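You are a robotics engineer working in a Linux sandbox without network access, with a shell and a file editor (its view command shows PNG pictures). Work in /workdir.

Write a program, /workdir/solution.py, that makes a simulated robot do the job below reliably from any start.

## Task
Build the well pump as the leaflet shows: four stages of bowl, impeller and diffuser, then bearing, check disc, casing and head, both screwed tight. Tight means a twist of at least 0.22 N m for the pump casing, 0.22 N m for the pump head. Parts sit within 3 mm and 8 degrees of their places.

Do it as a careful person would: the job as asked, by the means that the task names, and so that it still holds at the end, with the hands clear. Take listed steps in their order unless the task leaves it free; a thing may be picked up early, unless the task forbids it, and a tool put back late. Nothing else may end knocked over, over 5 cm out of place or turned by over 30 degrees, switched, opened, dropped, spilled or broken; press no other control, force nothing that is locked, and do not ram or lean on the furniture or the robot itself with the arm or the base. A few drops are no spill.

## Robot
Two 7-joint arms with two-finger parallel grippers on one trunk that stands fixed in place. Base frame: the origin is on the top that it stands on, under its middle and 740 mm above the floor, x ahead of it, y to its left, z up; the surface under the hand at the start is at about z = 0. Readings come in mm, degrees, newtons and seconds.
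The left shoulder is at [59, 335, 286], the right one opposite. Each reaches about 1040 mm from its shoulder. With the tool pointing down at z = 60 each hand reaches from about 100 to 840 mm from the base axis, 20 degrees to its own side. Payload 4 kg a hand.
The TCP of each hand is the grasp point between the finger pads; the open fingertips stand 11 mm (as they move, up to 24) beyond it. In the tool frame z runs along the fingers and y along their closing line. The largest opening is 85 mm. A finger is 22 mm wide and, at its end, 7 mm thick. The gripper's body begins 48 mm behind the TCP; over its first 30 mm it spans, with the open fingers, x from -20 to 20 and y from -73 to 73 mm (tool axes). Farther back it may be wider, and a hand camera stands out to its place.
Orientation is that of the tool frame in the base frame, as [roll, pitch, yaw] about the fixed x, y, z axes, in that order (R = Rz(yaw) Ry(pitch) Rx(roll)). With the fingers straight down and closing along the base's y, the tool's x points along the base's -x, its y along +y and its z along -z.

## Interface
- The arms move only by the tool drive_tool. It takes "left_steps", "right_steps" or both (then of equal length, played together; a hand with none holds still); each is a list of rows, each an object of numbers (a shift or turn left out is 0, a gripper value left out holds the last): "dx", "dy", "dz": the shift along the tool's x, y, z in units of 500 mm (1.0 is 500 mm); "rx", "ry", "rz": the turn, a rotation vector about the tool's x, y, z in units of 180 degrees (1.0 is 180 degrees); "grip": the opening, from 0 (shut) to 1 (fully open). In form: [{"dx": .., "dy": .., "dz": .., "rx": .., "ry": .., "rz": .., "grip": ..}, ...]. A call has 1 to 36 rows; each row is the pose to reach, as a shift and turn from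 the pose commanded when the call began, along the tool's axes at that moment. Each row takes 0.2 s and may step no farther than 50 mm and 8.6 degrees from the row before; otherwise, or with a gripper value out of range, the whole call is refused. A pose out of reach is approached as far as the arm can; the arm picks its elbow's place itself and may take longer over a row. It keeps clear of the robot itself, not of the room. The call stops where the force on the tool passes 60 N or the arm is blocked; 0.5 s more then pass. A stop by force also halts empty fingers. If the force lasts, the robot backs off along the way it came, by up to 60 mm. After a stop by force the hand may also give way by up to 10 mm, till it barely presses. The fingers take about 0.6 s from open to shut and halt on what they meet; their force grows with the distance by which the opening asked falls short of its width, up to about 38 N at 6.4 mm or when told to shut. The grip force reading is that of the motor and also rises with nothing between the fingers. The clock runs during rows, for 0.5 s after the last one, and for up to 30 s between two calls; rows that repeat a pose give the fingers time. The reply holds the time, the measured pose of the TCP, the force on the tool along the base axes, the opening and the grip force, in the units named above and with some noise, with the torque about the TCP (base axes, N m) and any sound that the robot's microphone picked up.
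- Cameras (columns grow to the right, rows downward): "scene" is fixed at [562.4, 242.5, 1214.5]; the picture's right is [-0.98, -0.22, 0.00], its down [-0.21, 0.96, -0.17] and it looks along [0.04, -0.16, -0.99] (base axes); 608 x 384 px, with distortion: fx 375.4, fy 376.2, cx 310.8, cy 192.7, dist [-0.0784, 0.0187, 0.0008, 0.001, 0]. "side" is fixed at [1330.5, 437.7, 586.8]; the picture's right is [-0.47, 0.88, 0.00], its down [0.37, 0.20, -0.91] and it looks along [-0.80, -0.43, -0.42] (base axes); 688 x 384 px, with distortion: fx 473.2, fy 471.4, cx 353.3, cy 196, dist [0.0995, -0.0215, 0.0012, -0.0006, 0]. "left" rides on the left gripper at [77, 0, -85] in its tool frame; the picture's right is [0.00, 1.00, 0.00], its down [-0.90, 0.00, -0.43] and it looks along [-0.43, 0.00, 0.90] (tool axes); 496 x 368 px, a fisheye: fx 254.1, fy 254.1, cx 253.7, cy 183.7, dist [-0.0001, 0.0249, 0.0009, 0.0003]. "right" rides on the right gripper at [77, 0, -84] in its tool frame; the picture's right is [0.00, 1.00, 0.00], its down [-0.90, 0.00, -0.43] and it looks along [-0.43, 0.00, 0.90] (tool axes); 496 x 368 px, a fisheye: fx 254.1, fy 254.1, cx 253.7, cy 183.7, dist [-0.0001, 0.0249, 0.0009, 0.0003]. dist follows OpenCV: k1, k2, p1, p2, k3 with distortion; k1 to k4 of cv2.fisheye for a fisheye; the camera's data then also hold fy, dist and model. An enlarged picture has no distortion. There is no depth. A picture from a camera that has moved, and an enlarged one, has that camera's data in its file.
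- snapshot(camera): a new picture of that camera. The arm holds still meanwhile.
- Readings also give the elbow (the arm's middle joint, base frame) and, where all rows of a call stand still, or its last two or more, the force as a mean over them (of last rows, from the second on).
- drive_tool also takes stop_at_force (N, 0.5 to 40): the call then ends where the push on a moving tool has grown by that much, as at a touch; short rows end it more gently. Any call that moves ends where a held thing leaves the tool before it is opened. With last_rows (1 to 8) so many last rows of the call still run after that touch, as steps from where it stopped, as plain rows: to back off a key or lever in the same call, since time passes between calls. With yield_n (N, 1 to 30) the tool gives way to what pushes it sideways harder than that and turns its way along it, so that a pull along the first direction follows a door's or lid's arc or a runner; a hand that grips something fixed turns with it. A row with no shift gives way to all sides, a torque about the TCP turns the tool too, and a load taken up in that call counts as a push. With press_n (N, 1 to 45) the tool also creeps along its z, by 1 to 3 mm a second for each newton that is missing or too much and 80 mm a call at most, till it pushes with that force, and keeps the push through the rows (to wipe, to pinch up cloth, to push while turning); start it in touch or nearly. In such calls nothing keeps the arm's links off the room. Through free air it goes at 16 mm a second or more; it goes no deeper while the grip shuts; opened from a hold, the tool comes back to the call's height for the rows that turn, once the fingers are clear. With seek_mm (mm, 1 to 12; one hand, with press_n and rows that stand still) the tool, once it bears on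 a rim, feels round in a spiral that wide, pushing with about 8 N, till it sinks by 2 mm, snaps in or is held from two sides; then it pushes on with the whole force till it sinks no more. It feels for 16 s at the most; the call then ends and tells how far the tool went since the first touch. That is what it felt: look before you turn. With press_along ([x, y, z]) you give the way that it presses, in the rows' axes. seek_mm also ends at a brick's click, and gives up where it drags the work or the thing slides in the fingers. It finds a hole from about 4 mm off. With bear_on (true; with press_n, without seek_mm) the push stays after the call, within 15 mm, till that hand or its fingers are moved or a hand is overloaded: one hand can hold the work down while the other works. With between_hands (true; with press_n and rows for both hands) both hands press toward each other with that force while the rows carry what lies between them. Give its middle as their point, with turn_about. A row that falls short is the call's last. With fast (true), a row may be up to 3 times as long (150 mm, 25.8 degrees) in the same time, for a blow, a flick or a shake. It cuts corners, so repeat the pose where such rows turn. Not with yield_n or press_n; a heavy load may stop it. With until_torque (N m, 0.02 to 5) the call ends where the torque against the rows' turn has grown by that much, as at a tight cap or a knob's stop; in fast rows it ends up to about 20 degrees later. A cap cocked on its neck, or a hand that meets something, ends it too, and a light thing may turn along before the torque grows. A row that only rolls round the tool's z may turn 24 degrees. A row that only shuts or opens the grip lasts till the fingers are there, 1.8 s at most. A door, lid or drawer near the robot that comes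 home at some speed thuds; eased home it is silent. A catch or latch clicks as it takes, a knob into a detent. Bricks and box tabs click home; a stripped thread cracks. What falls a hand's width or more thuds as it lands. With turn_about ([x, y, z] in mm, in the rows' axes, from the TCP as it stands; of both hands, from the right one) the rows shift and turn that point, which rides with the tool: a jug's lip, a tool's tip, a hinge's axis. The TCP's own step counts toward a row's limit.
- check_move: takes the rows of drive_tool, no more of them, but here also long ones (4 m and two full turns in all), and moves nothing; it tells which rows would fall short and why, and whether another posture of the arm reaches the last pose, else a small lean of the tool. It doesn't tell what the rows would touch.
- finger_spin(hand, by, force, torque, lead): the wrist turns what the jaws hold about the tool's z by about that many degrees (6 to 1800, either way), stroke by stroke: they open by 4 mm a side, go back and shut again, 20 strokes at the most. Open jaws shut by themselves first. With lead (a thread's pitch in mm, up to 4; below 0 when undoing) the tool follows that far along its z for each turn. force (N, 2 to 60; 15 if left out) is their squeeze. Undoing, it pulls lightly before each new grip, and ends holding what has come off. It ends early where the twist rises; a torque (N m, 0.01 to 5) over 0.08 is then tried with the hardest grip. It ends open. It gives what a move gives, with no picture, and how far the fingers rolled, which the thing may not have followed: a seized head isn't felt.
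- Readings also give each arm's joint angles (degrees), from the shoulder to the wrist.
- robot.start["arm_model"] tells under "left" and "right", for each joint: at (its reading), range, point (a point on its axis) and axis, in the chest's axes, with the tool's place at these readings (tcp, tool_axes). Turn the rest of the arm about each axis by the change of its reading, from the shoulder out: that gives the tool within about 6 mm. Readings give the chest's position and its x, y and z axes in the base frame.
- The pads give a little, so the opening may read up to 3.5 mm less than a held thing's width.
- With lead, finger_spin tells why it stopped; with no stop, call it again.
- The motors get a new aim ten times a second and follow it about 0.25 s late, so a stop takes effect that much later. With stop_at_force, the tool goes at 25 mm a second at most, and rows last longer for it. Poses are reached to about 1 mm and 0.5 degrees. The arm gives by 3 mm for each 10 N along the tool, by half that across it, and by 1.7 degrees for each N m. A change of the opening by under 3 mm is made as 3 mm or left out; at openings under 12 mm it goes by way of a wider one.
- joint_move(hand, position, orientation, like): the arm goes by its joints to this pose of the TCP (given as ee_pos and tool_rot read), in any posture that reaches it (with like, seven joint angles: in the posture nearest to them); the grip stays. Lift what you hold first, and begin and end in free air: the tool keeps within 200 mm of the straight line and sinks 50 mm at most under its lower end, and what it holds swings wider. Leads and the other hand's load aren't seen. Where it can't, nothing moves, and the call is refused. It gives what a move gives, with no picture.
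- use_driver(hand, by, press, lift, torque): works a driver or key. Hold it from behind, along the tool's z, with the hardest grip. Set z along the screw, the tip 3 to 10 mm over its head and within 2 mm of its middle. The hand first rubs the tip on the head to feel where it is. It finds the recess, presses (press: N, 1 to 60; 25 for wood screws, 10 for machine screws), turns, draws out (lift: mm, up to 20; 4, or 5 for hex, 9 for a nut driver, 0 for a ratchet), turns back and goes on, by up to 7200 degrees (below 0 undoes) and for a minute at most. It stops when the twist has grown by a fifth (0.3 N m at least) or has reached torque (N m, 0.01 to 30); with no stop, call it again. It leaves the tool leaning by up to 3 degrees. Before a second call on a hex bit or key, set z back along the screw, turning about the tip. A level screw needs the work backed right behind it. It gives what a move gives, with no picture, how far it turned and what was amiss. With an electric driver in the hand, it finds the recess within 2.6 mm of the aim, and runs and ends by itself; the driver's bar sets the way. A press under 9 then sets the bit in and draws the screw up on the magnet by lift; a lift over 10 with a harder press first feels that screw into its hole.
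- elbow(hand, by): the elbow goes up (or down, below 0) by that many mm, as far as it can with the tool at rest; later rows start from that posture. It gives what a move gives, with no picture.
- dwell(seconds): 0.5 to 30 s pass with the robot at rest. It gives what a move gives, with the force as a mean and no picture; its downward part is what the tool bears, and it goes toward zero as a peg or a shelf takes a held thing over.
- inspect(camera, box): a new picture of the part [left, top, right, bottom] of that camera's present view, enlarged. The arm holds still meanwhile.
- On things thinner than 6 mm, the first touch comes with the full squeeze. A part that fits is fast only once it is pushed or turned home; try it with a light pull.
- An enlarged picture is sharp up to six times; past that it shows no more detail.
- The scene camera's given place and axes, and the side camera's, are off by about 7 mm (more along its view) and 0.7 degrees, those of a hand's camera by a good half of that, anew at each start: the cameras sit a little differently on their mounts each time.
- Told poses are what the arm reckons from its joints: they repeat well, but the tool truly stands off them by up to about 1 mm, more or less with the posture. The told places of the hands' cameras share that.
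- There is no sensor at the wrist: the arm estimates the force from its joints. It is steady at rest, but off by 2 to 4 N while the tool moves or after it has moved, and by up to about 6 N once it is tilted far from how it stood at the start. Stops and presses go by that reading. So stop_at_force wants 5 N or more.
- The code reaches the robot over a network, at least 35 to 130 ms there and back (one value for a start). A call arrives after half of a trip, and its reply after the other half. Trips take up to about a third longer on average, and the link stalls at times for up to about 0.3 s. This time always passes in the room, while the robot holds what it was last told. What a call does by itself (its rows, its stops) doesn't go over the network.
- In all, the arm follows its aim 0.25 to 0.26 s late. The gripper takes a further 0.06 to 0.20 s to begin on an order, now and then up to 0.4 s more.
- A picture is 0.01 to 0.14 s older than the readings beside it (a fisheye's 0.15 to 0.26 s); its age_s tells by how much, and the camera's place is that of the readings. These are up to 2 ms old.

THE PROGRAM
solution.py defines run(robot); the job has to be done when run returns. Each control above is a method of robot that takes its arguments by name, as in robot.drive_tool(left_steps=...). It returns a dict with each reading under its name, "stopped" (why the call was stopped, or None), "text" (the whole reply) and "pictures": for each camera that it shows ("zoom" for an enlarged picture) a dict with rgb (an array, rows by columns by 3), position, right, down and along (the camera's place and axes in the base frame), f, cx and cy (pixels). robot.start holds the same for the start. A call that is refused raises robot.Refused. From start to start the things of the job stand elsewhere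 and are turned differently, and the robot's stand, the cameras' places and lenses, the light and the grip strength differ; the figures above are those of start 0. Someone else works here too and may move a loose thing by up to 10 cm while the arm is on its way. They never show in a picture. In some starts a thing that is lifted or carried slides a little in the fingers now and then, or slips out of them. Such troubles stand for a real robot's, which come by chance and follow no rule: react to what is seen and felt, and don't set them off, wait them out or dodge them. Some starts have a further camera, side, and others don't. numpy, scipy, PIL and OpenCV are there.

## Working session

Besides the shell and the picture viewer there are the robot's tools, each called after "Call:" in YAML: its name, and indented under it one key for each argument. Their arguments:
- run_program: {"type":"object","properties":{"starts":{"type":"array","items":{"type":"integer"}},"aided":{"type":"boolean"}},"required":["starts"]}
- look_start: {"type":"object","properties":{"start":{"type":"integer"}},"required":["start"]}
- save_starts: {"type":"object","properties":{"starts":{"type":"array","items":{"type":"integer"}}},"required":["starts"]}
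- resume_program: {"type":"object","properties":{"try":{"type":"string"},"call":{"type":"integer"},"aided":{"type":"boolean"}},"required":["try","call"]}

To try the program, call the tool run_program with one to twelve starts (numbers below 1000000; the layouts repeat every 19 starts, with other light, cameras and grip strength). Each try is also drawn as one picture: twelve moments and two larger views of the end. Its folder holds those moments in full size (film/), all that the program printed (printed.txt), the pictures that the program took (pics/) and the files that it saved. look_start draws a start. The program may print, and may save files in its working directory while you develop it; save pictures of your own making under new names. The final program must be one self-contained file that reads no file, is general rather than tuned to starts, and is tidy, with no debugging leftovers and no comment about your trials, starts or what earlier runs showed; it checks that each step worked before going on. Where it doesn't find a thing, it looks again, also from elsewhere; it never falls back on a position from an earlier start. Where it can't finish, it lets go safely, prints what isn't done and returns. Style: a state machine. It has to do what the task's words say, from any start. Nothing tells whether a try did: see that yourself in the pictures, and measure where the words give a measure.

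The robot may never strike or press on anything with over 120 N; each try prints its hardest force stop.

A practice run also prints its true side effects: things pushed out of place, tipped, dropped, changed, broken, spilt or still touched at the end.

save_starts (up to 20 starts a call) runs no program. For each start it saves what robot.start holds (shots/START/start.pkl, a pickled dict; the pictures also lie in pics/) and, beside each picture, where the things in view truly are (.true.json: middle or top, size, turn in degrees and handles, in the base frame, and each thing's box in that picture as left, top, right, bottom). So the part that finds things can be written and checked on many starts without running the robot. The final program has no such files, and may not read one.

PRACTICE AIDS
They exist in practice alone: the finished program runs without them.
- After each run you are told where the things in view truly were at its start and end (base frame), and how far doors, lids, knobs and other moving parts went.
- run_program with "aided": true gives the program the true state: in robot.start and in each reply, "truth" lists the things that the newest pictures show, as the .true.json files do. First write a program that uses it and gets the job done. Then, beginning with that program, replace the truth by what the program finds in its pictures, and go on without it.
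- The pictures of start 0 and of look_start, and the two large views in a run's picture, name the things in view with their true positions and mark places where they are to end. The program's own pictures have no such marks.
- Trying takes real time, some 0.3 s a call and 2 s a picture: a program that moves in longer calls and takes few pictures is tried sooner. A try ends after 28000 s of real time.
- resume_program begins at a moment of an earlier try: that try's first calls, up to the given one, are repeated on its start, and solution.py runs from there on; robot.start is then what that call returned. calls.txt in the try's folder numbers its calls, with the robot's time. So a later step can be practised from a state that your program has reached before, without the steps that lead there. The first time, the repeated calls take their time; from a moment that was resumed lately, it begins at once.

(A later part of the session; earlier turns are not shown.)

View /workdir/tmp/m0.png

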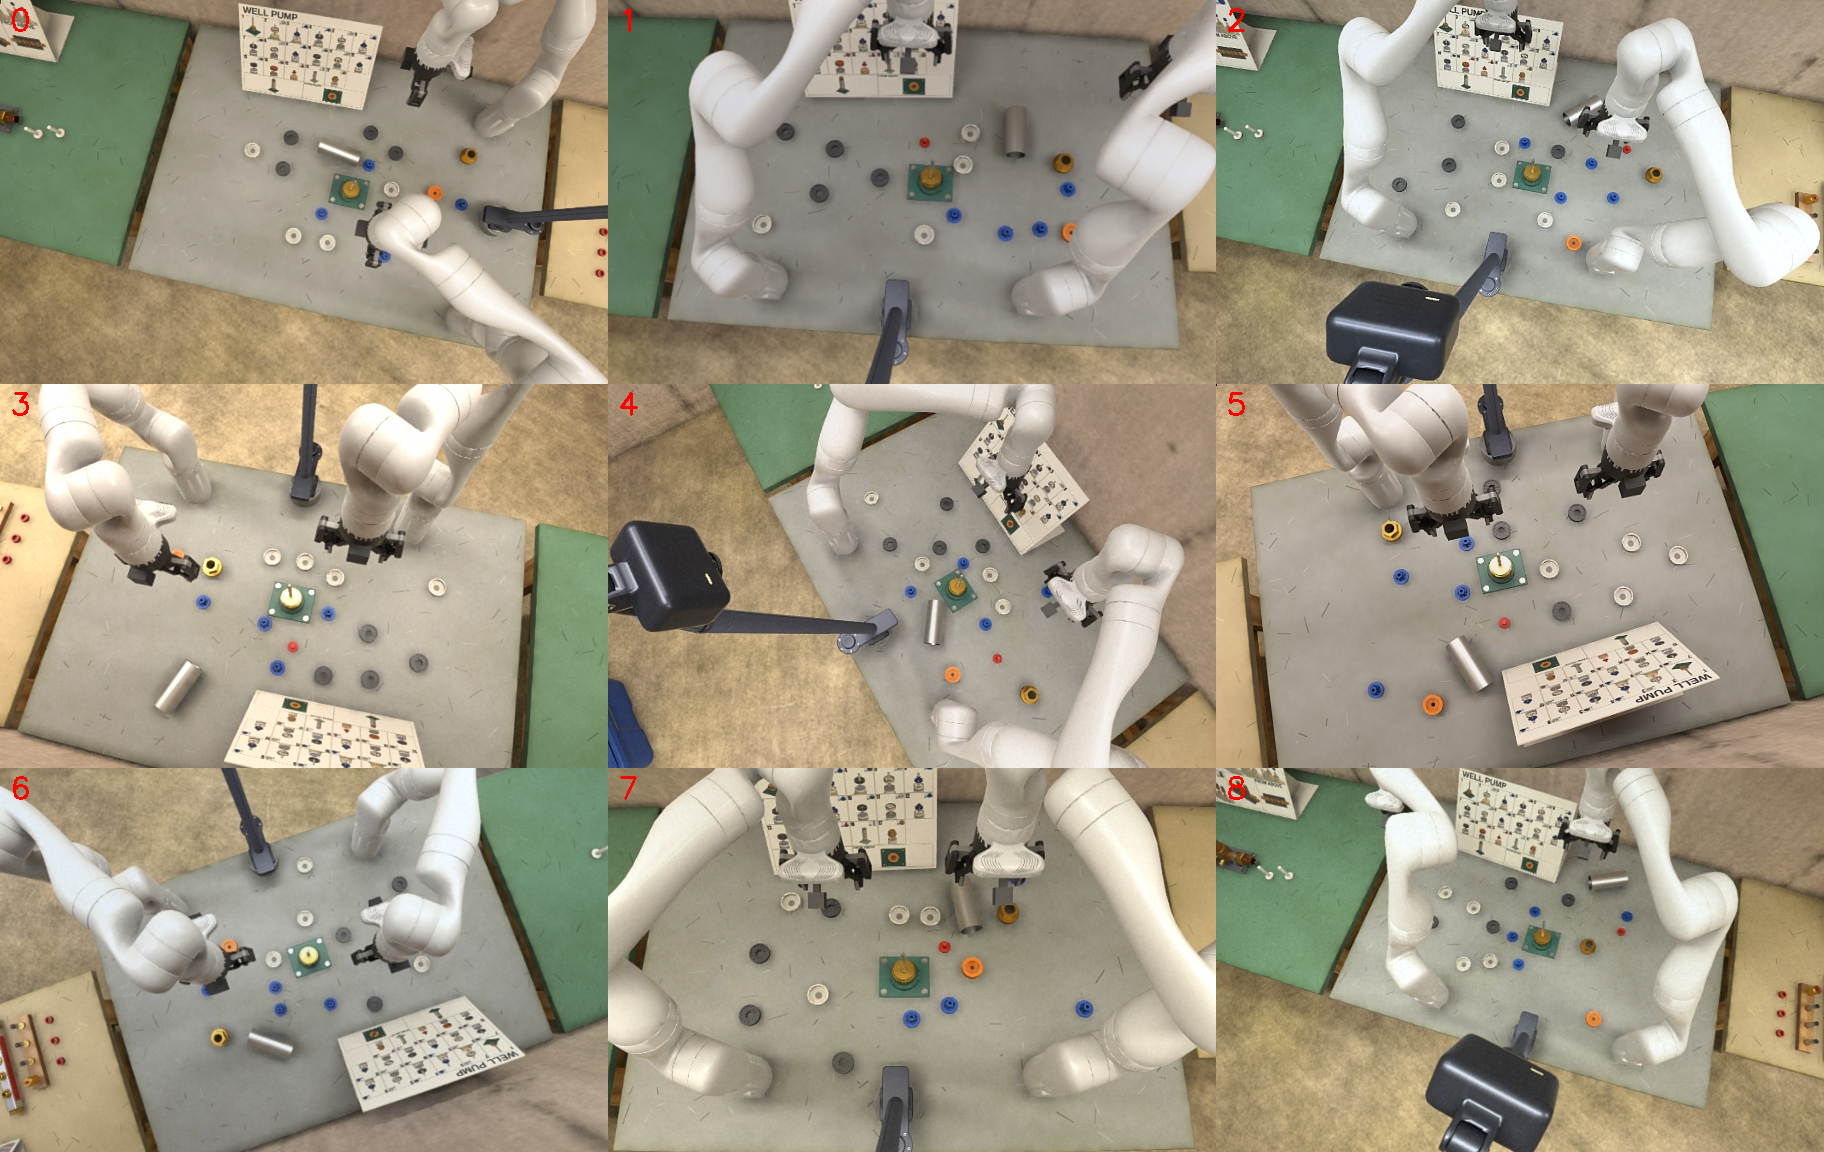

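View /workdir/tmp/m9.png

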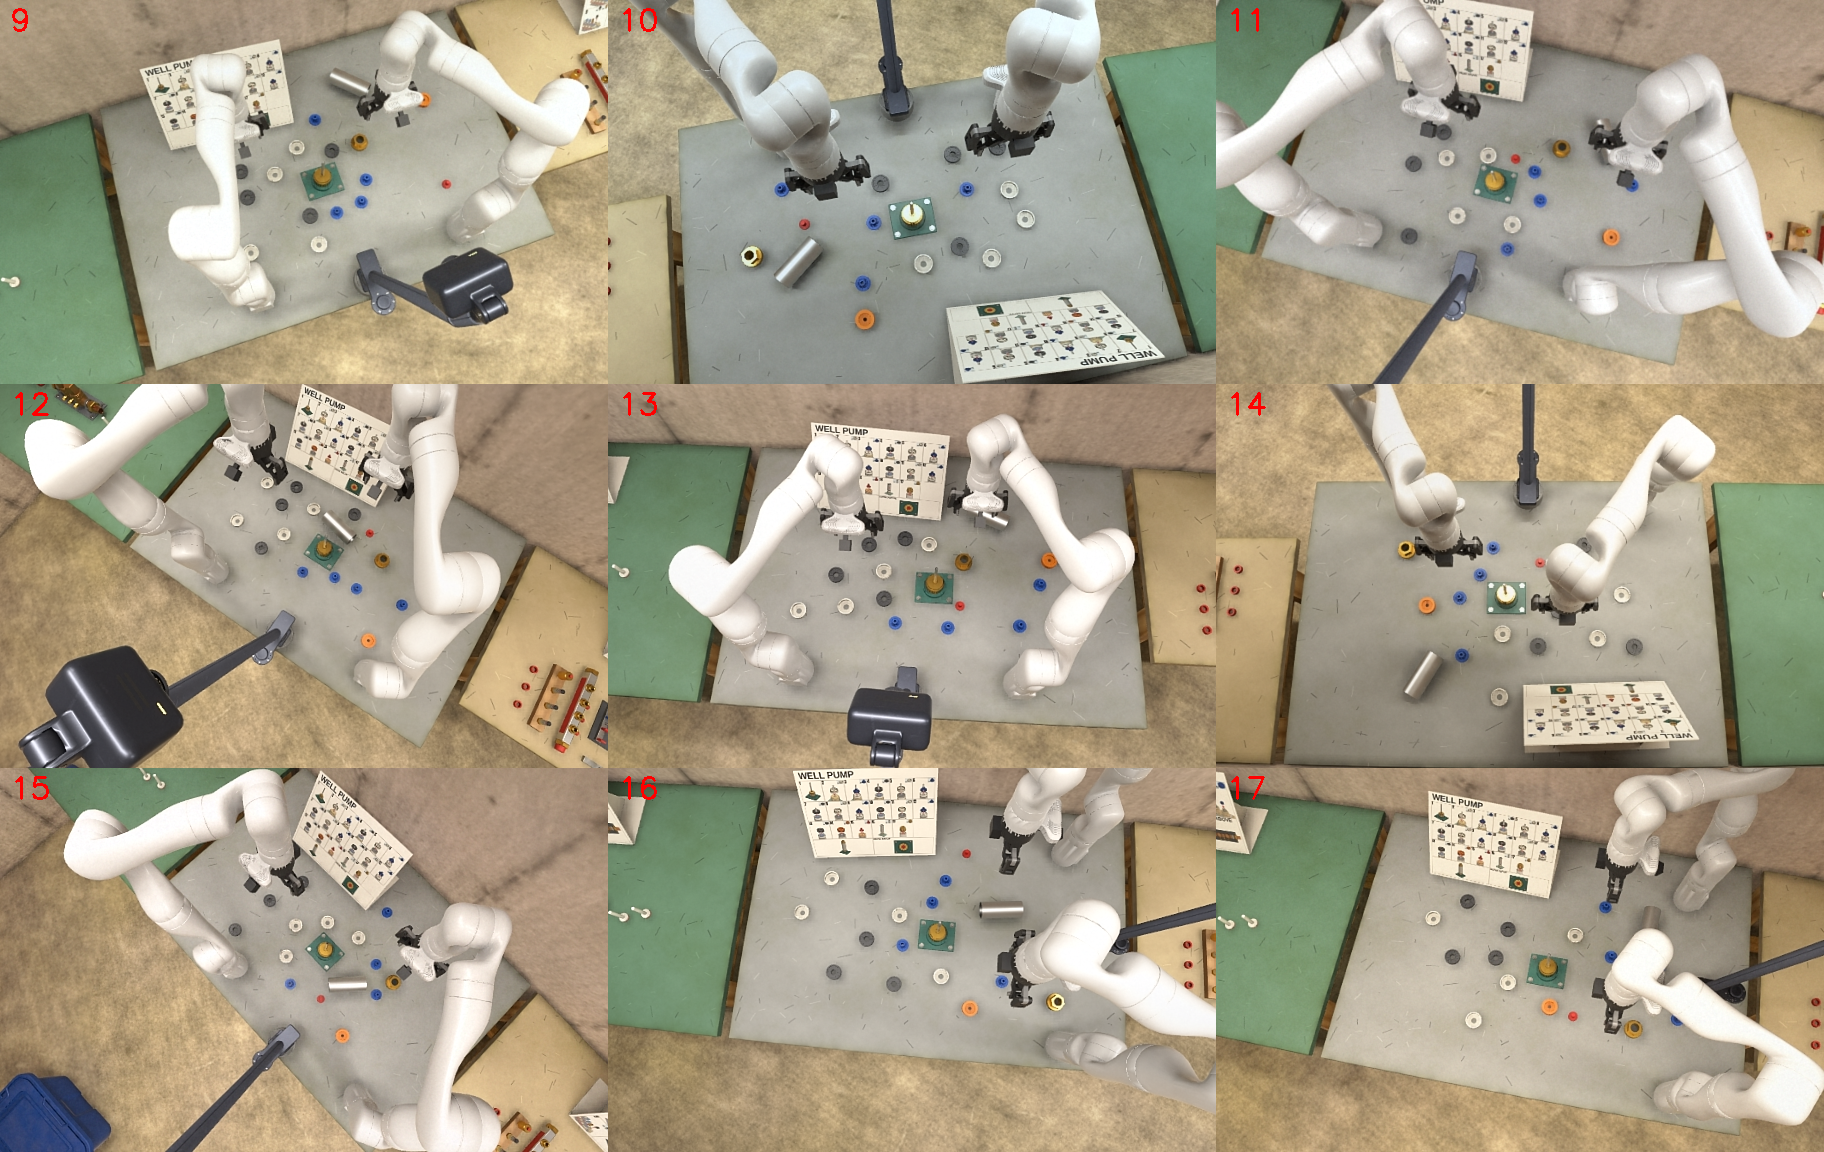

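```bash
cd /workdir; cat > tmp/tab.py <<'E'
import pickle, numpy as np, cv2, json, glob
ab={'pump bowl':'B','pump impeller':'I','pump diffuser':'D','top bearing':'T','check disc':'C','pump casing':'CAS','pump head':'H'}
names=set()
for s in range(19):
    th={}
    for f in glob.glob(f'shots/{s}/pics/*.true.json'):
        j=json.load(open(f))
        for t in j['things']:
            names.add((t['name'],tuple(t['size']),t['tilt'],tuple(t['foot_top_z']),tuple(t.keys())))
            th[(t['name'],tuple(t['centre']))]=t
    print(s,len(th),' '.join(f"{ab.get(k[0],k[0])}({k[1][0]:.0f},{k[1][1]:.0f}"+(f",y{t['yaw']:.0f}" if k[0]=='pump casing' else '')+")" for k,t in sorted(th.items())))
for n in sorted(names): print(n)
E
python3 tmp/tab.py
cat > solution.py <<'E'
import numpy as np, cv2
def run(robot):
    r=robot.inspect(camera='side',box=[10,110,270,330])
    print(r['text'])
    print({k:(v if k!='rgb' else v.shape) for k,v in r['pictures']['zoom'].items()})
    robot.inspect(camera='side',box=[20,150,135,240])
    robot.inspect(camera='side',box=[120,115,235,205])
    robot.inspect(camera='side',box=[60,220,175,310])
    robot.inspect(camera='side',box=[150,180,265,270])
    robot.inspect(camera='side',box=[320,165,435,275])
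    robot.inspect(camera='side',box=[365,225,480,325])
    robot.inspect(camera='side',box=[215,215,330,345])
    print(robot.start.get('truth'))
E
```

```text
0 16 C(401,112) B(351,-31) B(521,182) B(632,184) B(828,-63) CAS(544,-113,y-10) D(358,-155) D(453,-207) D(712,-133) D(714,-23) H(117,-197) I(113,-33) I(334,186) I(438,-97) I(559,95) T(208,-49)
1 16 C(461,-43) B(201,-56) B(203,369) B(399,-151) B(494,-169) CAS(496,-292,y-1) D(297,230) D(350,71) D(426,202) D(469,347) H(418,-423) I(218,-268) I(234,-359) I(258,-131) I(349,-437) T(228,-439)
2 16 C(454,-378) B(135,175) B(154,-134) B(263,43) B(379,55) CAS(562,-201,y131) D(188,377) D(286,224) D(400,-140) D(452,230) H(372,-477) I(240,-173) I(270,-349) I(379,-261) I(414,-19) T(95,-237)
3 16 C(467,64) B(220,431) B(222,47) B(227,-49) B(252,141) CAS(633,-207,y158) D(389,260) D(441,407) D(510,285) D(525,161) H(294,-209) I(356,141) I(396,-211) I(420,-26) I(530,36) T(288,-320)
4 16 C(287,-272) B(221,427) B(247,119) B(396,-143) B(422,-31) CAS(174,-72,y-128) D(189,239) D(329,139) D(441,268) D(460,68) H(307,-413) I(164,58) I(316,-161) I(368,51) I(558,-180) T(138,-238)
5 16 C(482,-86) B(347,289) B(369,58) B(409,402) B(482,230) CAS(565,-193,y-159) D(112,-42) D(233,168) D(237,-42) D(484,65) H(176,-329) I(251,-140) I(302,-327) I(379,-176) I(576,-439) T(642,-302)
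6 16 C(137,-222) B(60,120) B(226,64) B(315,-71) B(482,361) CAS(557,-162,y-128) D(219,387) D(315,161) D(409,263) D(551,180) H(489,-308) I(335,-302) I(399,-96) I(470,-103) I(505,50) T(231,-192)
7 16 C(370,-113) B(250,188) B(449,-79) B(452,-2) B(490,273) CAS(472,-165,y10) D(92,123) D(201,347) D(354,339) D(474,170) H(456,-272) I(193,-32) I(214,-442) I(225,-121) I(560,-307) T(315,-177)
8 16 C(463,-231) B(187,271) B(223,185) B(401,308) B(430,429) CAS(642,-139,y-64) D(306,436) D(349,216) D(531,-17) D(538,206) H(369,-127) I(242,89) I(334,139) I(452,89) I(530,-241) T(128,-203)
9 16 C(209,-344) B(151,111) B(193,320) B(414,174) B(480,78) CAS(643,-165,y44) D(247,108) D(368,280) D(435,-29) D(459,277) H(431,-123) I(231,25) I(240,-61) I(306,-101) I(561,-12) T(512,-387)
10 16 C(308,-313) B(316,267) B(406,292) B(475,-8) B(494,175) CAS(412,-334,y-50) D(183,132) D(183,264) D(231,-86) D(447,98) H(373,-462) I(196,-365) I(292,151) I(338,-122) I(496,-177) T(590,-185)
11 16 C(387,-55) B(170,73) B(185,-96) B(336,154) B(375,30) CAS(505,-320,y30) D(75,199) D(293,251) D(415,188) D(466,295) H(451,-186) I(110,-100) I(278,-161) I(362,-123) I(395,-428) T(220,-396)
12 16 C(507,-72) B(265,385) B(318,200) B(462,382) B(469,162) CAS(452,37,y77) D(226,241) D(416,279) D(512,274) D(540,18) H(434,-166) I(236,58) I(284,-52) I(293,-142) I(333,-314) T(155,-275)
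13 16 C(291,-148) B(243,355) B(265,208) B(390,99) B(491,-41) CAS(599,-231,y-112) D(299,91) D(369,251) D(480,155) D(509,39) H(434,-154) I(218,-113) I(224,51) I(236,-335) I(376,-402) T(459,-434)
14 16 C(232,39) B(336,292) B(458,-75) B(471,212) B(644,-82) CAS(581,-306,y-31) D(174,180) D(385,95) D(494,32) D(495,323) H(194,-383) I(183,-110) I(272,-149) I(346,-210) I(522,-197) T(371,-309)
15 16 C(210,16) B(224,223) B(333,286) B(431,211) B(475,85) CAS(317,-11,y140) D(150,437) D(327,431) D(353,549) D(472,398) H(449,-126) I(164,136) I(373,-117) I(454,-34) I(630,81) T(175,-137)
16 16 C(405,-296) B(460,141) B(615,-51) B(860,-160) B(945,-33) CAS(281,-96,y7) D(611,179) D(716,39) D(720,-141) D(811,159) H(84,192) I(259,140) I(470,-189) I(510,-107) I(595,48) T(360,236)
17 16 C(381,136) B(415,-130) B(602,66) B(684,204) B(890,-107) CAS(182,-191,y85) D(637,-113) D(657,-9) D(790,-187) D(796,13) H(192,145) I(56,87) I(131,-68) I(289,-79) I(329,-250) T(458,121)
18 16 C(518,-256) B(126,215) B(146,71) B(375,391) B(532,90) CAS(223,-349,y120) D(211,-42) D(424,119) D(501,243) D(506,-2) H(442,-460) I(167,-154) I(196,-476) I(326,-235) I(461,-189) T(467,-324)
('check disc', (30.0, 30.0, 26.0), 0, (0.0, 26.0), ('name', 'centre', 'size', 'yaw', 'tilt', 'foot_top_z'))
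('check disc', (30.0, 30.0, 26.0), 0, (0.0, 26.0), ('name', 'centre', 'size', 'yaw', 'tilt', 'foot_top_z', 'box'))
('pump bowl', (50.0, 50.0, 14.0), 0, (0.0, 14.0), ('name', 'centre', 'size', 'yaw', 'tilt', 'foot_top_z'))
('pump bowl', (50.0, 50.0, 14.0), 0, (0.0, 14.0), ('name', 'centre', 'size', 'yaw', 'tilt', 'foot_top_z', 'box'))
('pump casing', (56.0, 56.0, 136.0), 90, (0.0, 56.0), ('name', 'centre', 'size', 'yaw', 'tilt', 'foot_top_z', 'box'))
('pump diffuser', (50.0, 50.0, 14.0), 0, (0.0, 14.0), ('name', 'centre', 'size', 'yaw', 'tilt', 'foot_top_z'))
('pump diffuser', (50.0, 50.0, 14.0), 0, (0.0, 14.0), ('name', 'centre', 'size', 'yaw', 'tilt', 'foot_top_z', 'box'))
('pump head', (56.0, 56.0, 40.0), 0, (0.0, 40.0), ('name', 'centre', 'size', 'yaw', 'tilt', 'foot_top_z', 'box'))
('pump impeller', (41.0, 41.0, 25.0), 0, (0.0, 25.0), ('name', 'centre', 'size', 'yaw', 'tilt', 'foot_top_z'))
('pump impeller', (41.0, 41.0, 25.0), 0, (0.0, 25.0), ('name', 'centre', 'size', 'yaw', 'tilt', 'foot_top_z', 'box'))
('top bearing', (50.0, 50.0, 17.0), 0, (0.0, 17.0), ('name', 'centre', 'size', 'yaw', 'tilt', 'foot_top_z'))
('top bearing', (50.0, 50.0, 17.0), 0, (0.0, 17.0), ('name', 'centre', 'size', 'yaw', 'tilt', 'foot_top_z', 'box'))
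```

Call:
run_program:
  starts: [0]
  aided: true

```text
start 0: the program ran to its end; ended at 1 s after 8 calls; force stops 0; side effects: none; picture: runs/002_start0/film.png
truly, at the start (base frame, mm): pump bowl middle [521.0, 182.0, 7.0], turned -170.0 degrees; pump impeller middle [334.0, 186.0, 12.0], turned -36.0 degrees; pump diffuser middle [714.0, -23.0, 7.0], turned -82.0 degrees; pump bowl middle [632.0, 184.0, 7.0], turned -127.0 degrees; pump impeller middle [113.0, -33.0, 12.0], turned 24.0 degrees; pump diffuser middle [453.0, -207.0, 7.0], turned -106.0 degrees; pump bowl middle [351.0, -31.0, 7.0], turned -29.0 degrees; pump impeller middle [438.0, -97.0, 12.0], turned -120.0 degrees; pump diffuser middle [358.0, -155.0, 7.0], turned -94.0 degrees; pump bowl middle [828.0, -63.0, 7.0], turned -130.0 degrees; pump impeller middle [559.0, 95.0, 12.0], turned 5.0 degrees; pump diffuser middle [712.0, -133.0, 7.0], turned 78.0 degrees; top bearing middle [208.0, -49.0, 9.0], turned -133.0 degrees; check disc middle [401.0, 112.0, 13.0], turned 121.0 degrees; pump casing middle [544.0, -113.0, 28.0], turned -10.0 degrees; pump head middle [117.0, -197.0, 20.0], turned -75.0 degrees
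truly, at the end (base frame, mm): pump bowl middle [521.0, 182.0, 7.0], turned -170.0 degrees; pump impeller middle [334.0, 186.0, 12.0], turned -36.0 degrees; pump diffuser middle [714.0, -23.0, 7.0], turned -82.0 degrees; pump bowl middle [632.0, 184.0, 7.0], turned -127.0 degrees; pump impeller middle [113.0, -33.0, 12.0], turned 24.0 degrees; pump diffuser middle [453.0, -207.0, 7.0], turned -106.0 degrees; pump bowl middle [351.0, -31.0, 7.0], turned -29.0 degrees; pump impeller middle [438.0, -97.0, 12.0], turned -120.0 degrees; pump diffuser middle [358.0, -155.0, 7.0], turned -94.0 degrees; pump bowl middle [828.0, -63.0, 7.0], turned -130.0 degrees; pump impeller middle [559.0, 95.0, 12.0], turned 5.0 degrees; pump diffuser middle [712.0, -133.0, 7.0], turned 78.0 degrees; top bearing middle [208.0, -49.0, 9.0], turned -133.0 degrees; check disc middle [401.0, 112.0, 13.0], turned 121.0 degrees; pump casing middle [544.0, -113.0, 28.0], turned -10.0 degrees; pump head middle [117.0, -197.0, 20.0], turned -75.0 degrees
1.75 times; it has an f, cx and cy of its own
{'position': array([1330.5,  437.7,  586.8]), 'right': array([-0.4696,  0.8829,  0.    ]), 'down': array([ 0.3666,  0.195 , -0.9097]), 'along': array([-0.8031, -0.4272, -0.4153]), 'f': 826.8, 'cx': 613.9, 'cy': 149.8, 'age_s': 0.084, 'rgb': (382, 688, 3)}
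[{'name': 'pump bowl', 'centre': [521.0, 182.0, 7.0], 'size': [50.0, 50.0, 14.0], 'yaw': -170.0, 'tilt': 0, 'foot_top_z': [0.0, 14.0]}, {'name': 'pump impeller', 'centre': [334.0, 186.0, 12.0], 'size': [41.0, 41.0, 25.0], 'yaw': -36.0, 'tilt': 0, 'foot_top_z': [0.0, 25.0]}, {'name': 'pump diffuser', 'centre': [714.0, -23.0, 7.0], 'size': [50.0, 50.0, 14.0], 'yaw': -82.0, 'tilt': 0, 'foot_top_z': [0.0, 14.0]}, {'name': 'pump bowl', 'centre': [632.0, 184.0, 7.0], 'size': [50.0, 50.0, 14.0], 'yaw': -127.0, 'tilt': 0, 'foot_top_z': [0.0, 14.0]}, {'name': 'pump impeller', 'centre': [113.0, -33.0, 12.0], 'size': [41.0, 41.0, 25.0], 'yaw': 24.0, 'tilt': 0, 'foot_top_z': [0.0, 25.0]}, {'name': 'pump diffuser', 'centre': [453.0, -207.0, 7.0], 'size': [50.0, 50.0, 14.0], 'yaw': -106.0, 'tilt': 0, 'foot_top_z': [0.0, 14.0]}, {'name': 'pump bowl', 'centre': [351.0, -31.0, 7.0], 'size': [50.0, 50.0, 14.0], 'yaw': -29.0, 'tilt': 0, 'foot_top_z': [0.0, 14.0]}, {'name': 'pump impeller', 'centre': [438.0, -97.0, 12.0], 'size': [41.0, 41.0, 25.0], 'yaw': -120.0, 'tilt': 0, 'foot_top_z': [0.0, 25.0]}, {'name': 'pump diffuser', 'centre': [358.0, -155.0, 7.0], 'size': [50.0, 50.0, 14.0], 'yaw': -94.0, 'tilt': 0, 'foot_top_z': [0.0, 14.0]}, {'name': 'pump bowl', 'centre': [828.0, -63.0, 7.0], 'size': [50.0, 50.0, 14.0], 'yaw': -130.0, 'tilt': 0, 'foot_top_z': [0.0, 14.0]}, {'name': 'pump impeller', 'centre': [559.0, 95.0, 12.0], 'size': [41.0, 41.0, 25.0], 'yaw': 5.0, 'tilt': 0, 'foot_top_z': [0.0, 25.0]}, {'name': 'pump diffuser', 'centre': [712.0, -133.0, 7.0], 'size': [50.0, 50.0, 14.0], 'yaw': 78.0, 'tilt': 0, 'foot_top_z': [0.0, 14.0]}, {'name': 'top bearing', 'centre': [208.0, -49.0, 9.0], 'size': [50.0, 50.0, 17.0], 'yaw': -133.0, 'tilt': 0, 'foot_top_z': [0.0, 17.0]}, {'name': 'check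 disc', 'centre': [401.0, 112.0, 13.0], 'size': [30.0, 30.0, 26.0], 'yaw': 121.0, 'tilt': 0, 'foot_top_z': [0.0, 26.0]}, {'name': 'pump casing', 'centre': [544.0, -113.0, 28.0], 'size': [56.0, 56.0, 136.0], 'yaw': -10.0, 'tilt': 90, 'foot_top_z': [0.0, 56.0]}, {'name': 'pump head', 'centre': [117.0, -197.0, 20.0], 'size': [56.0, 56.0, 40.0], 'yaw': -75.0, 'tilt': 0, 'foot_top_z': [0.0, 40.0]}]
```

```bash
cd /workdir; ls -R runs | head -60; cat runs/002_start0/calls.txt; cat runs/002_start0/printed.txt | cut -c1-400
```

```text
runs:
002_start0

runs/002_start0:
calls.txt
film
film.png
pics
printed.txt
solution.py

runs/002_start0/film:
00_0s.png
01_0s.png
02_0s.png
03_0s.png
04_0s.png
05_0s.png
06_1s.png
07_1s.png
08_1s.png
09_1s.png
10_1s.png
11_1s.png

runs/002_start0/pics:
000_left.json
000_left.png
000_right.json
000_right.png
000_scene.json
000_scene.png
000_side.json
000_side.png
001_zoom.json
001_zoom.png
002_zoom.json
002_zoom.png
003_zoom.json
003_zoom.png
004_zoom.json
004_zoom.png
005_zoom.json
005_zoom.png
006_zoom.json
006_zoom.png
007_zoom.json
007_zoom.png
008_zoom.json
008_zoom.png
1 0.1 s inspect
2 0.2 s inspect
3 0.2 s inspect
4 0.3 s inspect
5 0.4 s inspect
6 0.5 s inspect
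7 0.6 s inspect
8 0.7 s inspect
1.75 times; it has an f, cx and cy of its own
{'position': array([1330.5,  437.7,  586.8]), 'right': array([-0.4696,  0.8829,  0.    ]), 'down': array([ 0.3666,  0.195 , -0.9097]), 'along': array([-0.8031, -0.4272, -0.4153]), 'f': 826.8, 'cx': 613.9, 'cy': 149.8, 'age_s': 0.084, 'rgb': (382, 688, 3)}
[{'name': 'pump bowl', 'centre': [521.0, 182.0, 7.0], 'size': [50.0, 50.0, 14.0], 'yaw': -170.0, 'tilt': 0, 'foot_top_z': [0.0, 14.0]}, {'name': 'pump impeller', 'centre': [334.0, 186.0, 12.0], 'size': [41.0, 41.0, 25.0], 'yaw': -36.0, 'tilt': 0, 'foot_top_z': [0.0, 25.0]}, {'name': 'pump diffuser', 'centre': [714.0, -23.0, 7.0], 'size': [50.0, 50.0, 14.0], 'yaw': -82.0, 'tilt': 0, 'foot_top_z': [
```

```bash
cd /workdir; cat > tmp/cat.py <<'E'
import sys, cv2, numpy as np
# usage: cat.py out cols scale files...
out,cols,sc=sys.argv[1],int(sys.argv[2]),float(sys.argv[3])
ims=[cv2.imread(f) for f in sys.argv[4:]]
ims=[cv2.resize(i,None,fx=sc,fy=sc,interpolation=cv2.INTER_AREA if sc<1 else cv2.INTER_CUBIC) for i in ims]
h=max(i.shape[0] for i in ims); w=max(i.shape[1] for i in ims)
rows=-(-len(ims)//cols)
M=np.zeros((rows*h,cols*w,3),np.uint8)
for k,i in enumerate(ims):
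    cv2.putText(i,sys.argv[4+k].split('/')[-1][:-4],(4,14),0,0.45,(0,255,255),1)
    M[k//cols*h:k//cols*h+i.shape[0],k%cols*w:k%cols*w+i.shape[1]]=i
cv2.imwrite(out,M)
E
python3 tmp/cat.py tmp/a.png 2 1 runs/002_start0/pics/00[1-8]_zoom.png
```

```text
(no output)
```

View /workdir/tmp/a.png

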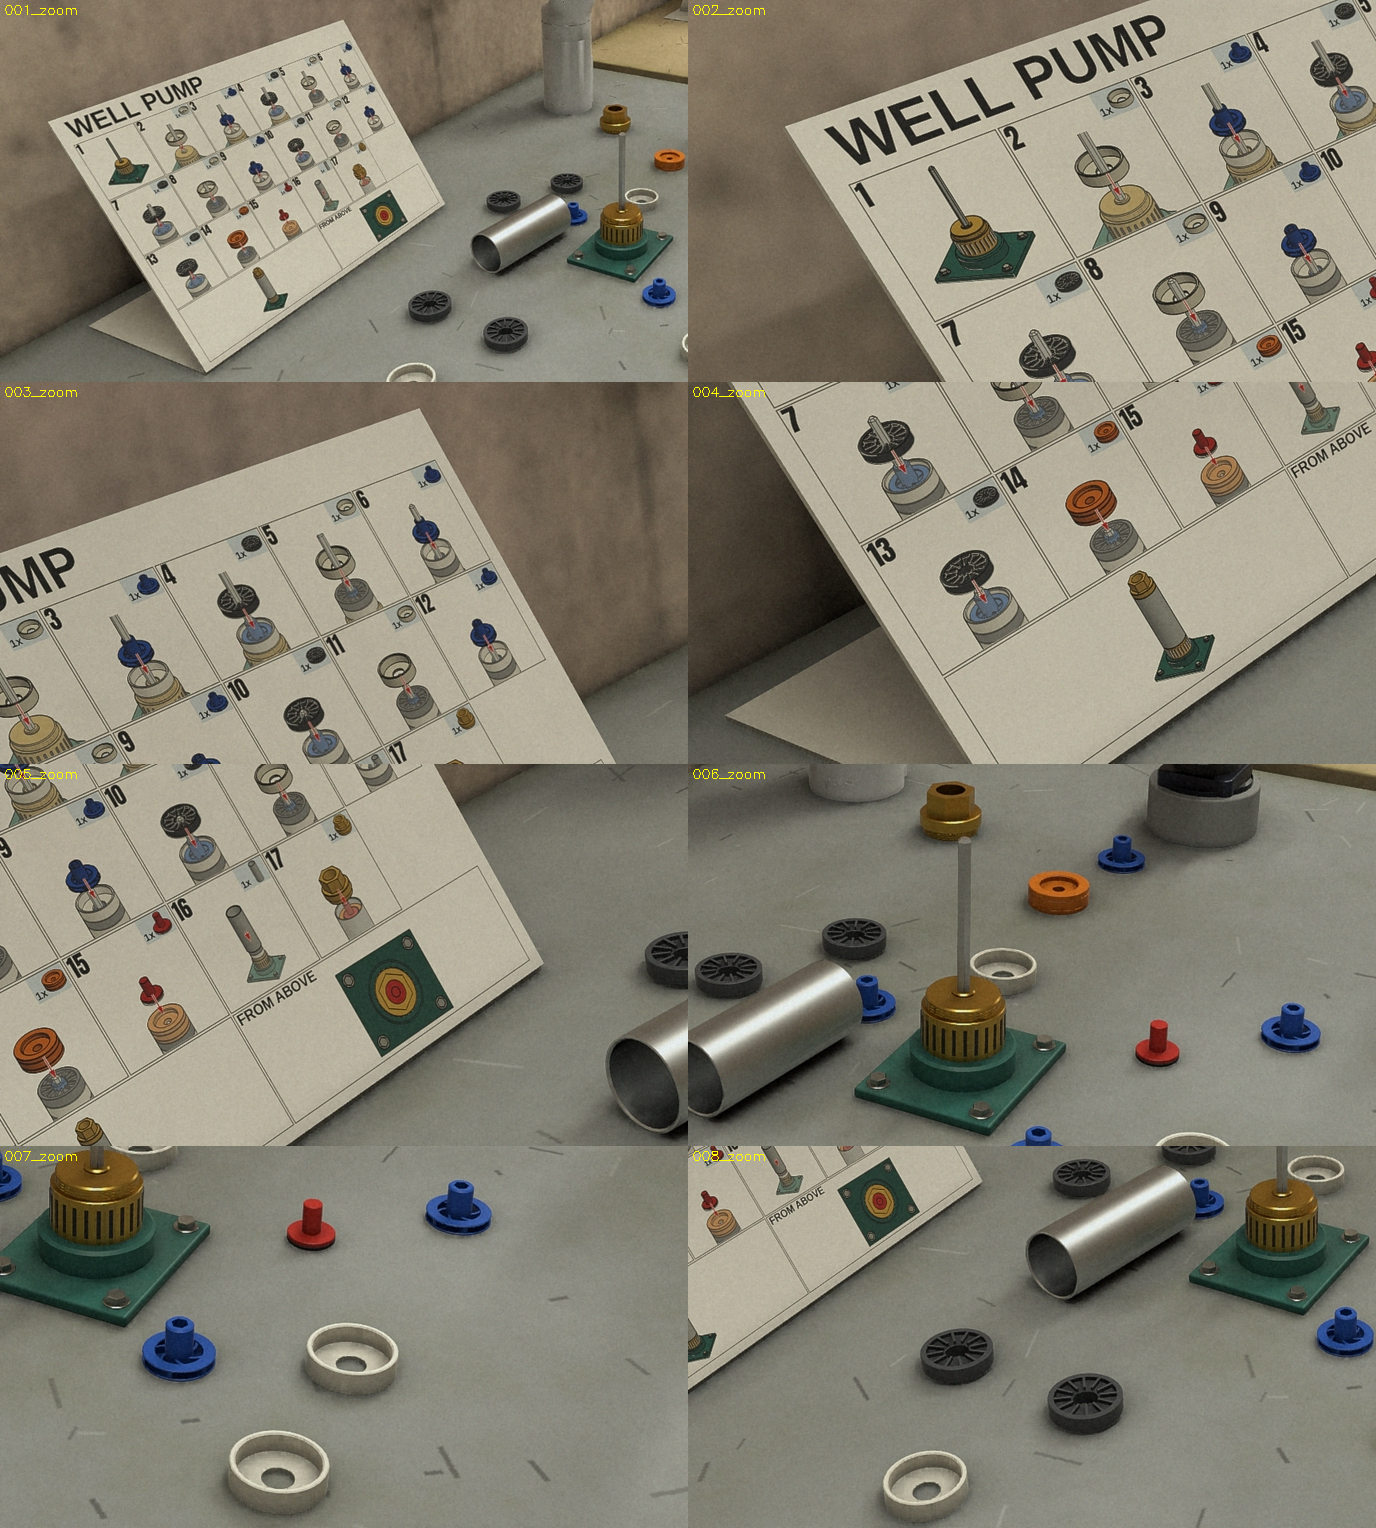

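```bash
cd /workdir; mkdir -p dev; cat > dev/base.py <<'E'
import numpy as np, cv2, pickle, time
from scipy.spatial.transform import Rotation as Rot

def rpy(a): return Rot.from_euler('xyz', a, degrees=True).as_matrix()
def Rz(d): return Rot.from_euler('z', d, degrees=True).as_matrix()
def Ry(d): return Rot.from_euler('y', d, degrees=True).as_matrix()
def Rx(d): return Rot.from_euler('x', d, degrees=True).as_matrix()
DOWN = np.diag([-1., 1., -1.])
def tool(yaw=0., tilt=0.):
    """tilt>0: fingers point away from the camera side (forward at yaw 0), camera goes down; tilt<0: camera goes up"""
    return Rz(yaw) @ Ry(-tilt) @ DOWN

class Cam:
    def __init__(s, p):
        s.p = np.array(p['position'], float)
        R = np.array([p['right'], p['down'], p['along']], float)
        u, _, vt = np.linalg.svd(R); s.R = u @ vt
        s.f = p['f']; s.fy = p.get('fy', p['f']); s.cx = p['cx']; s.cy = p['cy']
        s.model = p.get('model'); s.dist = np.array(p.get('dist', [0]*5), float)
        s.rgb = p.get('rgb')
        s.K = np.array([[s.f, 0, s.cx], [0, s.fy, s.cy], [0, 0, 1.]])
    def project(s, P):
        P = np.asarray(P, float); sh = P.shape[:-1]
        q = (P.reshape(-1, 3) - s.p) @ s.R.T
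        if s.model == 'fisheye':
            r = np.hypot(q[:, 0], q[:, 1]) + 1e-12
            t = np.arctan2(r, q[:, 2]); k = s.dist
            td = t*(1 + k[0]*t**2 + k[1]*t**4 + k[2]*t**6 + k[3]*t**8)
            x, y = q[:, 0]/r*td, q[:, 1]/r*td
        else:
            x, y = q[:, 0]/q[:, 2], q[:, 1]/q[:, 2]
            if s.model:
                k1, k2, p1, p2, k3 = s.dist; r2 = x*x+y*y
                g = 1+k1*r2+k2*r2**2+k3*r2**3
                x, y = x*g+2*p1*x*y+p2*(r2+2*x*x), y*g+p1*(r2+2*y*y)+2*p2*x*y
        return np.stack([s.f*x+s.cx, s.fy*y+s.cy], -1).reshape(sh+(2,))
    def ray(s, uv):
        uv = np.asarray(uv, float); sh = uv.shape[:-1]; uv = uv.reshape(-1, 1, 2)
        if s.model == 'fisheye': n = cv2.fisheye.undistortPoints(uv, s.K, s.dist[:4])
        else: n = cv2.undistortPoints(uv, s.K, s.dist)
        d = np.c_[n.reshape(-1, 2), np.ones(len(uv))] @ s.R
        return (d/np.linalg.norm(d, axis=1, keepdims=True)).reshape(sh+(3,))
    def at_z(s, uv, z):
        d = s.ray(uv); return s.p + d*((z-s.p[2])/d[..., 2])[..., None]

class Arm:
    def __init__(s, robot, side):
        s.robot, s.side = robot, side; s.take(robot.start)
    def take(s, r):
        k = s.side+'_'
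        if k+'ee_pos' in r:
            s.p = np.array(r[k+'ee_pos'], float); s.R = rpy(r[k+'tool_rot'])
            s.F = np.array(r[k+'ft_force']); s.T = np.array(r[k+'torque']); s.gap = r[k+'finger_gap']; s.gf = r[k+'finger_force']
            s.q = np.array(r[k+'joint angles'])
        s.last = r
        return r
    def rows(s, p, R, step=45., turn=8., grip=None, p0=None, R0=None):
        p0 = s.p if p0 is None else p0; R0 = s.R if R0 is None else R0
        rv = Rot.from_matrix(R0.T @ R).as_rotvec()
        n = int(max(1, np.ceil(np.linalg.norm(p-p0)/step), np.ceil(np.degrees(np.linalg.norm(rv))/turn)))
        return [(p0+(p-p0)*k/n, R0 @ Rot.from_rotvec(rv*k/n).as_matrix(), grip) for k in range(1, n+1)]
    def enc(s, poses):
        out = []
        for p, R, g in poses:
            d = s.R.T @ (p-s.p)/500; rv = Rot.from_matrix(s.R.T @ R).as_rotvec()/np.pi
            row = dict(dx=d[0], dy=d[1], dz=d[2], rx=rv[0], ry=rv[1], rz=rv[2])
            if g is not None: row['grip'] = g/85.
            out.append({k: float(v) for k, v in row.items()})
        return out
    def drive(s, poses, **kw):
        return s.take(s.robot.drive_tool(**{s.side+'_steps': s.enc(poses)}, **kw))
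    def go(s, p, R=None, step=45., turn=8., grip=None, hold=0, **kw):
        p = np.array(p, float); R = s.R if R is None else R
        poses = s.rows(p, R, step, turn, grip); poses += poses[-1:]*hold
        while poses:
            r = s.drive(poses[:36], **kw); poses = poses[36:]
            if r['stopped']: print('STOP', r['stopped']); break
        return r
    def grip(s, g, n=1, **kw):
        return s.take(s.robot.drive_tool(**{s.side+'_steps': [dict(grip=g/85.)]*n}, **kw))
    def snap(s):
        r = s.robot.snapshot(camera=s.side); return Cam(r['pictures'][s.side])
    def zoom(s, P, half, cam=None):
        pass
    def say(s, tag=''):
        print(tag, s.side, 't', s.last.get('time'), 'p', s.p, 'rpy', np.round(Rot.from_matrix(s.R).as_euler('xyz', degrees=True), 1), 'F', s.F, 'T', s.T, 'gap', s.gap, s.gf, 'q', s.q, 'stop', s.last['stopped'])
E
cat > tmp/t1.py <<'E'
import sys; sys.path.insert(0,'dev')
from base import *
d=pickle.load(open('shots/0/start.pkl','rb'))
C={k:Cam(v) for k,v in d['pictures'].items()}
import json
z=json.load(open('runs/002_start0/pics/006_zoom.json')); Z=Cam(z)
print(z)
c=[(855-688,1092-764),(988-688,1130-764),(1065-688,1047-764)]
print(Z.at_z(c,6))
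print(Z.at_z([(1158-688,1054-764),(1291-688,1040-764)],3))
P=Z.at_z(c,6); ctr=(P[0]+P[2])/2; print(ctr)
for h in range(0,220,10): print(h,Z.project([ctr[0],ctr[1],h])+[688,764])
E
python3 tmp/t1.py
```

```text
{'position': [1330.5, 437.7, 586.8], 'right': [-0.4696, 0.8829, 0.0], 'down': [0.3666, 0.195, -0.9097], 'along': [-0.8031, -0.4272, -0.4153], 'f': 1643.2, 'cx': 260.3, 'cy': 107.8, 'age_s': 0.115}
[[544.08999337 -50.13504443   6.        ]
 [543.00151061  47.29241874   6.        ]
 [426.41780746  48.01126842   6.        ]]
[[400.27569621 106.39680325   3.        ]
 [338.86006939 181.49672222   3.        ]]
[485.25390042  -1.061888     6.        ]
0 [ 962.46068531 1076.60350105]
10 [ 962.51381138 1063.85502814]
20 [ 962.56733798 1051.01044451]
30 [ 962.62126964 1038.06865917]
40 [ 962.67561097 1025.02856459]
50 [ 962.73036668 1011.8890363 ]
60 [962.7855415  998.64893265]
70 [962.84114028 985.30709444]
80 [962.89716792 971.86234457]
90 [962.95362939 958.31348773]
100 [963.01052977 944.65931002]
110 [963.06787418 930.8985786 ]
120 [963.12566785 917.0300413 ]
130 [963.18391607 903.05242627]
140 [963.24262422 888.96444155]
150 [963.30179779 874.76477472]
160 [963.36144232 860.45209245]
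170 [963.42156346 846.02504013]
180 [963.48216694 831.48224138]
190 [963.54325859 816.82229767]
200 [963.60484434 802.04378783]
210 [963.6669302  787.14526763]
```

```bash
cd /workdir; cat >> dev/base.py <<'E'

def zoom(arm, cam0, P, size):
    """zoom of the hand camera round point P, size mm high"""
    k = arm.side
    cp = arm.p + arm.R @ cam0['off']; CR = cam0['R'] @ arm.R.T
    c = Cam(dict(position=cp, right=CR[0], down=CR[1], along=CR[2], **cam0['lens']))
    u, v = c.project(np.array(P, float))
    h = max(size/np.linalg.norm(np.array(P)-cp)*c.f/2, 31); w = h*496/368
    box = [int(max(0,u-w)), int(max(0,v-h)), int(min(495,u+w)), int(min(367,v+h))]
    r = arm.robot.inspect(camera=k, box=box)
    return Cam(r['pictures']['zoom'])
def mount(arm):
    p = arm.robot.start['pictures'][arm.side]; c = Cam(p)
    return dict(off=arm.R.T @ (c.p-arm.p), R=c.R @ arm.R, lens={k: p[k] for k in ('f','fy','cx','cy','dist','model')})
E
cat > dev/e1.py <<'E'
def run(robot):
    L=Arm(robot,'left'); Rr=Arm(robot,'right'); mL=mount(L); mR=mount(Rr)
    print(mL,mR)
    Rr.go([300,-350,400],DOWN)
    S=np.array([485,2,0.])
    L.go(S+[77,0,215],DOWN); L.say()
    L.snap(); zoom(L,mL,S+[0,0,175],20); zoom(L,mL,S+[0,0,60],80)
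    L.go(S+[0,0,215],DOWN); L.say()
    L.snap(); zoom(L,mL,S+[0,0,175],20); zoom(L,mL,S+[0,0,60],80)
    for P in [(521,182,14),(334,186,25),(401,112,26),(208,-49,17),(358,-155,14),(117,-197,40)]:
        A,m=(L,mL) if P[1]>-100 else (Rr,mR)
        if A is Rr: L.go([350,250,300])
        P=np.array(P,float)
        A.go([A.p[0],A.p[1],230],DOWN)
        A.go([P[0]+(77 if P[0]!=401 else 0),P[1],230],DOWN)
        A.go([P[0]+(77 if P[0]!=401 else 0),P[1],70],DOWN); A.say()
        zoom(A,m,P-[0,0,5],65)
        A.go([P[0]-30,P[1],70],DOWN); A.say()
        zoom(A,m,P-[0,0,5],65)
        A.go([A.p[0],A.p[1],230],DOWN)
E
cat dev/base.py dev/e1.py > solution.py
```

```text
(no output)
```

Call:
run_program:
  starts: [0]
  aided: true

```text
start 0: the program ran to its end; ended at 56 s after 53 calls; force stops 0; side effects: none; picture: runs/003_start0/film.png
truly, at the start (base frame, mm): pump bowl middle [521.0, 182.0, 7.0], turned -170.0 degrees; pump impeller middle [334.0, 186.0, 12.0], turned -36.0 degrees; pump diffuser middle [714.0, -23.0, 7.0], turned -82.0 degrees; pump bowl middle [632.0, 184.0, 7.0], turned -127.0 degrees; pump impeller middle [113.0, -33.0, 12.0], turned 24.0 degrees; pump diffuser middle [453.0, -207.0, 7.0], turned -106.0 degrees; pump bowl middle [351.0, -31.0, 7.0], turned -29.0 degrees; pump impeller middle [438.0, -97.0, 12.0], turned -120.0 degrees; pump diffuser middle [358.0, -155.0, 7.0], turned -94.0 degrees; pump bowl middle [828.0, -63.0, 7.0], turned -130.0 degrees; pump impeller middle [559.0, 95.0, 12.0], turned 5.0 degrees; pump diffuser middle [712.0, -133.0, 7.0], turned 78.0 degrees; top bearing middle [208.0, -49.0, 9.0], turned -133.0 degrees; check disc middle [401.0, 112.0, 13.0], turned 121.0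 degrees; pump casing middle [544.0, -113.0, 28.0], turned -10.0 degrees; pump head middle [117.0, -197.0, 20.0], turned -75.0 degrees
truly, at the end (base frame, mm): pump bowl middle [521.0, 182.0, 7.0], turned -170.0 degrees; pump impeller middle [334.0, 186.0, 12.0], turned -36.0 degrees; pump diffuser middle [714.0, -23.0, 7.0], turned -82.0 degrees; pump bowl middle [632.0, 184.0, 7.0], turned -127.0 degrees; pump impeller middle [113.0, -33.0, 12.0], turned 24.0 degrees; pump diffuser middle [453.0, -207.0, 7.0], turned -106.0 degrees; pump bowl middle [351.0, -31.0, 7.0], turned -29.0 degrees; pump impeller middle [438.0, -97.0, 12.0], turned -120.0 degrees; pump diffuser middle [358.0, -155.0, 7.0], turned -94.0 degrees; pump bowl middle [828.0, -63.0, 7.0], turned -130.0 degrees; pump impeller middle [559.0, 95.0, 12.0], turned 5.0 degrees; pump diffuser middle [712.0, -133.0, 7.0], turned 78.0 degrees; top bearing middle [208.0, -49.0, 9.0], turned -133.0 degrees; check disc middle [401.0, 112.0, 13.0], turned 121.0 degrees; pump casing middle [544.0, -113.0, 28.0], turned -10.0 degrees; pump head middle [117.0, -197.0, 20.0], turned -75.0 degrees
array([-0.0001,  0.0249,  0.0009,  0.0003]), 'model': 'fisheye'}}
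 left t 5.3 p [562.1   1.6 214.5] rpy [ 179.8   -0.2 -179.9] F [ 0.2  1.  -1.1] T [-0.01  0.02 -0.21] gap 85.2 0.0 q [ 18.9  48.6 -35.   56.4  25.8  81.9 132.2] stop None
 left t 6.6 p [484.3   2.5 215.6] rpy [-180.     0.2 -179.9] F [ 3.1  0.8 -1.3] T [ 0.03  0.47 -0.09] gap 85.2 0.2 q [ 18.1  39.8 -36.9  74.2  23.8  73.4 124.7] stop None
 left t 10.7 p [598.1 181.1  70.4] rpy [-179.9    0.   179.8] F [ 0.9 -0.5  2.8] T [ 0.24  0.23 -0.14] gap 85.2 0.1 q [ -2.   52.2 -32.9  79.4  30.6  57.4 142.9] stop None
 left t 12.1 p [490.  182.2  69.4] rpy [ 179.9    0.2 -179.7] F [ 1.  -0.6  1. ] T [ 0.12  0.23 -0.08] gap 85.2 0.0 q [ -2.5  42.2 -33.1 102.5  31.7  44.6 132.8] stop None
 left t 16.7 p [411.  185.7  69.7] rpy [ 180.    -0.5 -179.7] F [-0.4  0.7  0.7] T [ 0.05 -0.1  -0.16] gap 85.2 0.1 q [ -1.2  35.8 -32.8 116.4  31.4  37.  127.3] stop None
 left t 18.1 p [303.7 186.8  70.2] rpy [-179.6    0.3  179.8] F [3.9 1.3 1.4] T [-0.15  0.58 -0.11] gap 85.2 0.0 q [  5.7  27.2 -31.5 134.6  33.9  25.1 114.7] stop None
 left t 24.4 p [401.7 112.2  70.5] rpy [ 179.7    0.  -179.6] F [0.4 2.  2.3] T [-0.23  0.21 -0.13] gap 85.2 0.0 q [  8.9  38.3 -34.4 111.8  33.1  40.3 115.9] stop None
 left t 25.2 p [370.7 112.4  70.6] rpy [-179.8    0.2  179.9] F [ 3.4  0.3 -0.8] T [ 0.13  0.55 -0.13] gap 85.2 0.0 q [ 10.4  35.8 -34.5 117.1  33.7  36.7 112.5] stop None
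 left t 30.6 p [285.7 -50.3  69.9] rpy [ 1.800e+02 -1.000e-01  1.799e+02] F [-0.6  0.5 -0.9] T [-0.02 -0.12 -0.21] gap 85.2 0.1 q [ 35.8  42.  -35.8 104.7  33.8  44.5  90.6] stop None
 left t 31.8 p [177.8 -47.8  69.9] rpy [-179.6    0.7  179.9] F [2.3 0.2 0.4] T [ 0.07  0.46 -0.15] gap 85.2 0.1 q [ 48.9  37.2 -34.5 114.3  34.5  38.4  74.3] stop None
 right t 42.7 p [ 435.8 -155.4   70.5] rpy [-179.9    0.2 -179.9] F [-0.7  0.   0.4] T [-0.06 -0.01 -0.15] gap 85.2 0.0 q [ 26.9  33.4   2.8 111.3  -2.4  35.1 157.5] stop None
 right t 44.1 p [ 328.  -154.6   69.8] rpy [-179.9    0.  -179.9] F [0.4 0.6 0.8] T [-0.2   0.16 -0.04] gap 85.2 0.0 q [ 35.4  26.2   3.  128.5  -2.8  25.5 149.9] stop None
 right t 52.5 p [ 194.5 -196.9  117.7] rpy [-1.799e+02  1.000e-01  1.797e+02] F [ 1.4  1.3 -0.5] T [-0.29  0.29 -0.05] gap 85.2 0.0 q [ -1.3  10.6 -51.1 145.   17.2  29.4 115.3] stop None
 right t 53.6 p [ 193.  -196.2  117.4] rpy [-179.9    0.   179.7] F [ 1.6  1.4 -0.5] T [-0.28  0.39 -0.01] gap 85.2 0.1 q [ -6.5  12.6 -58.4 145.   21.8  30.1 109.4] stop None
```

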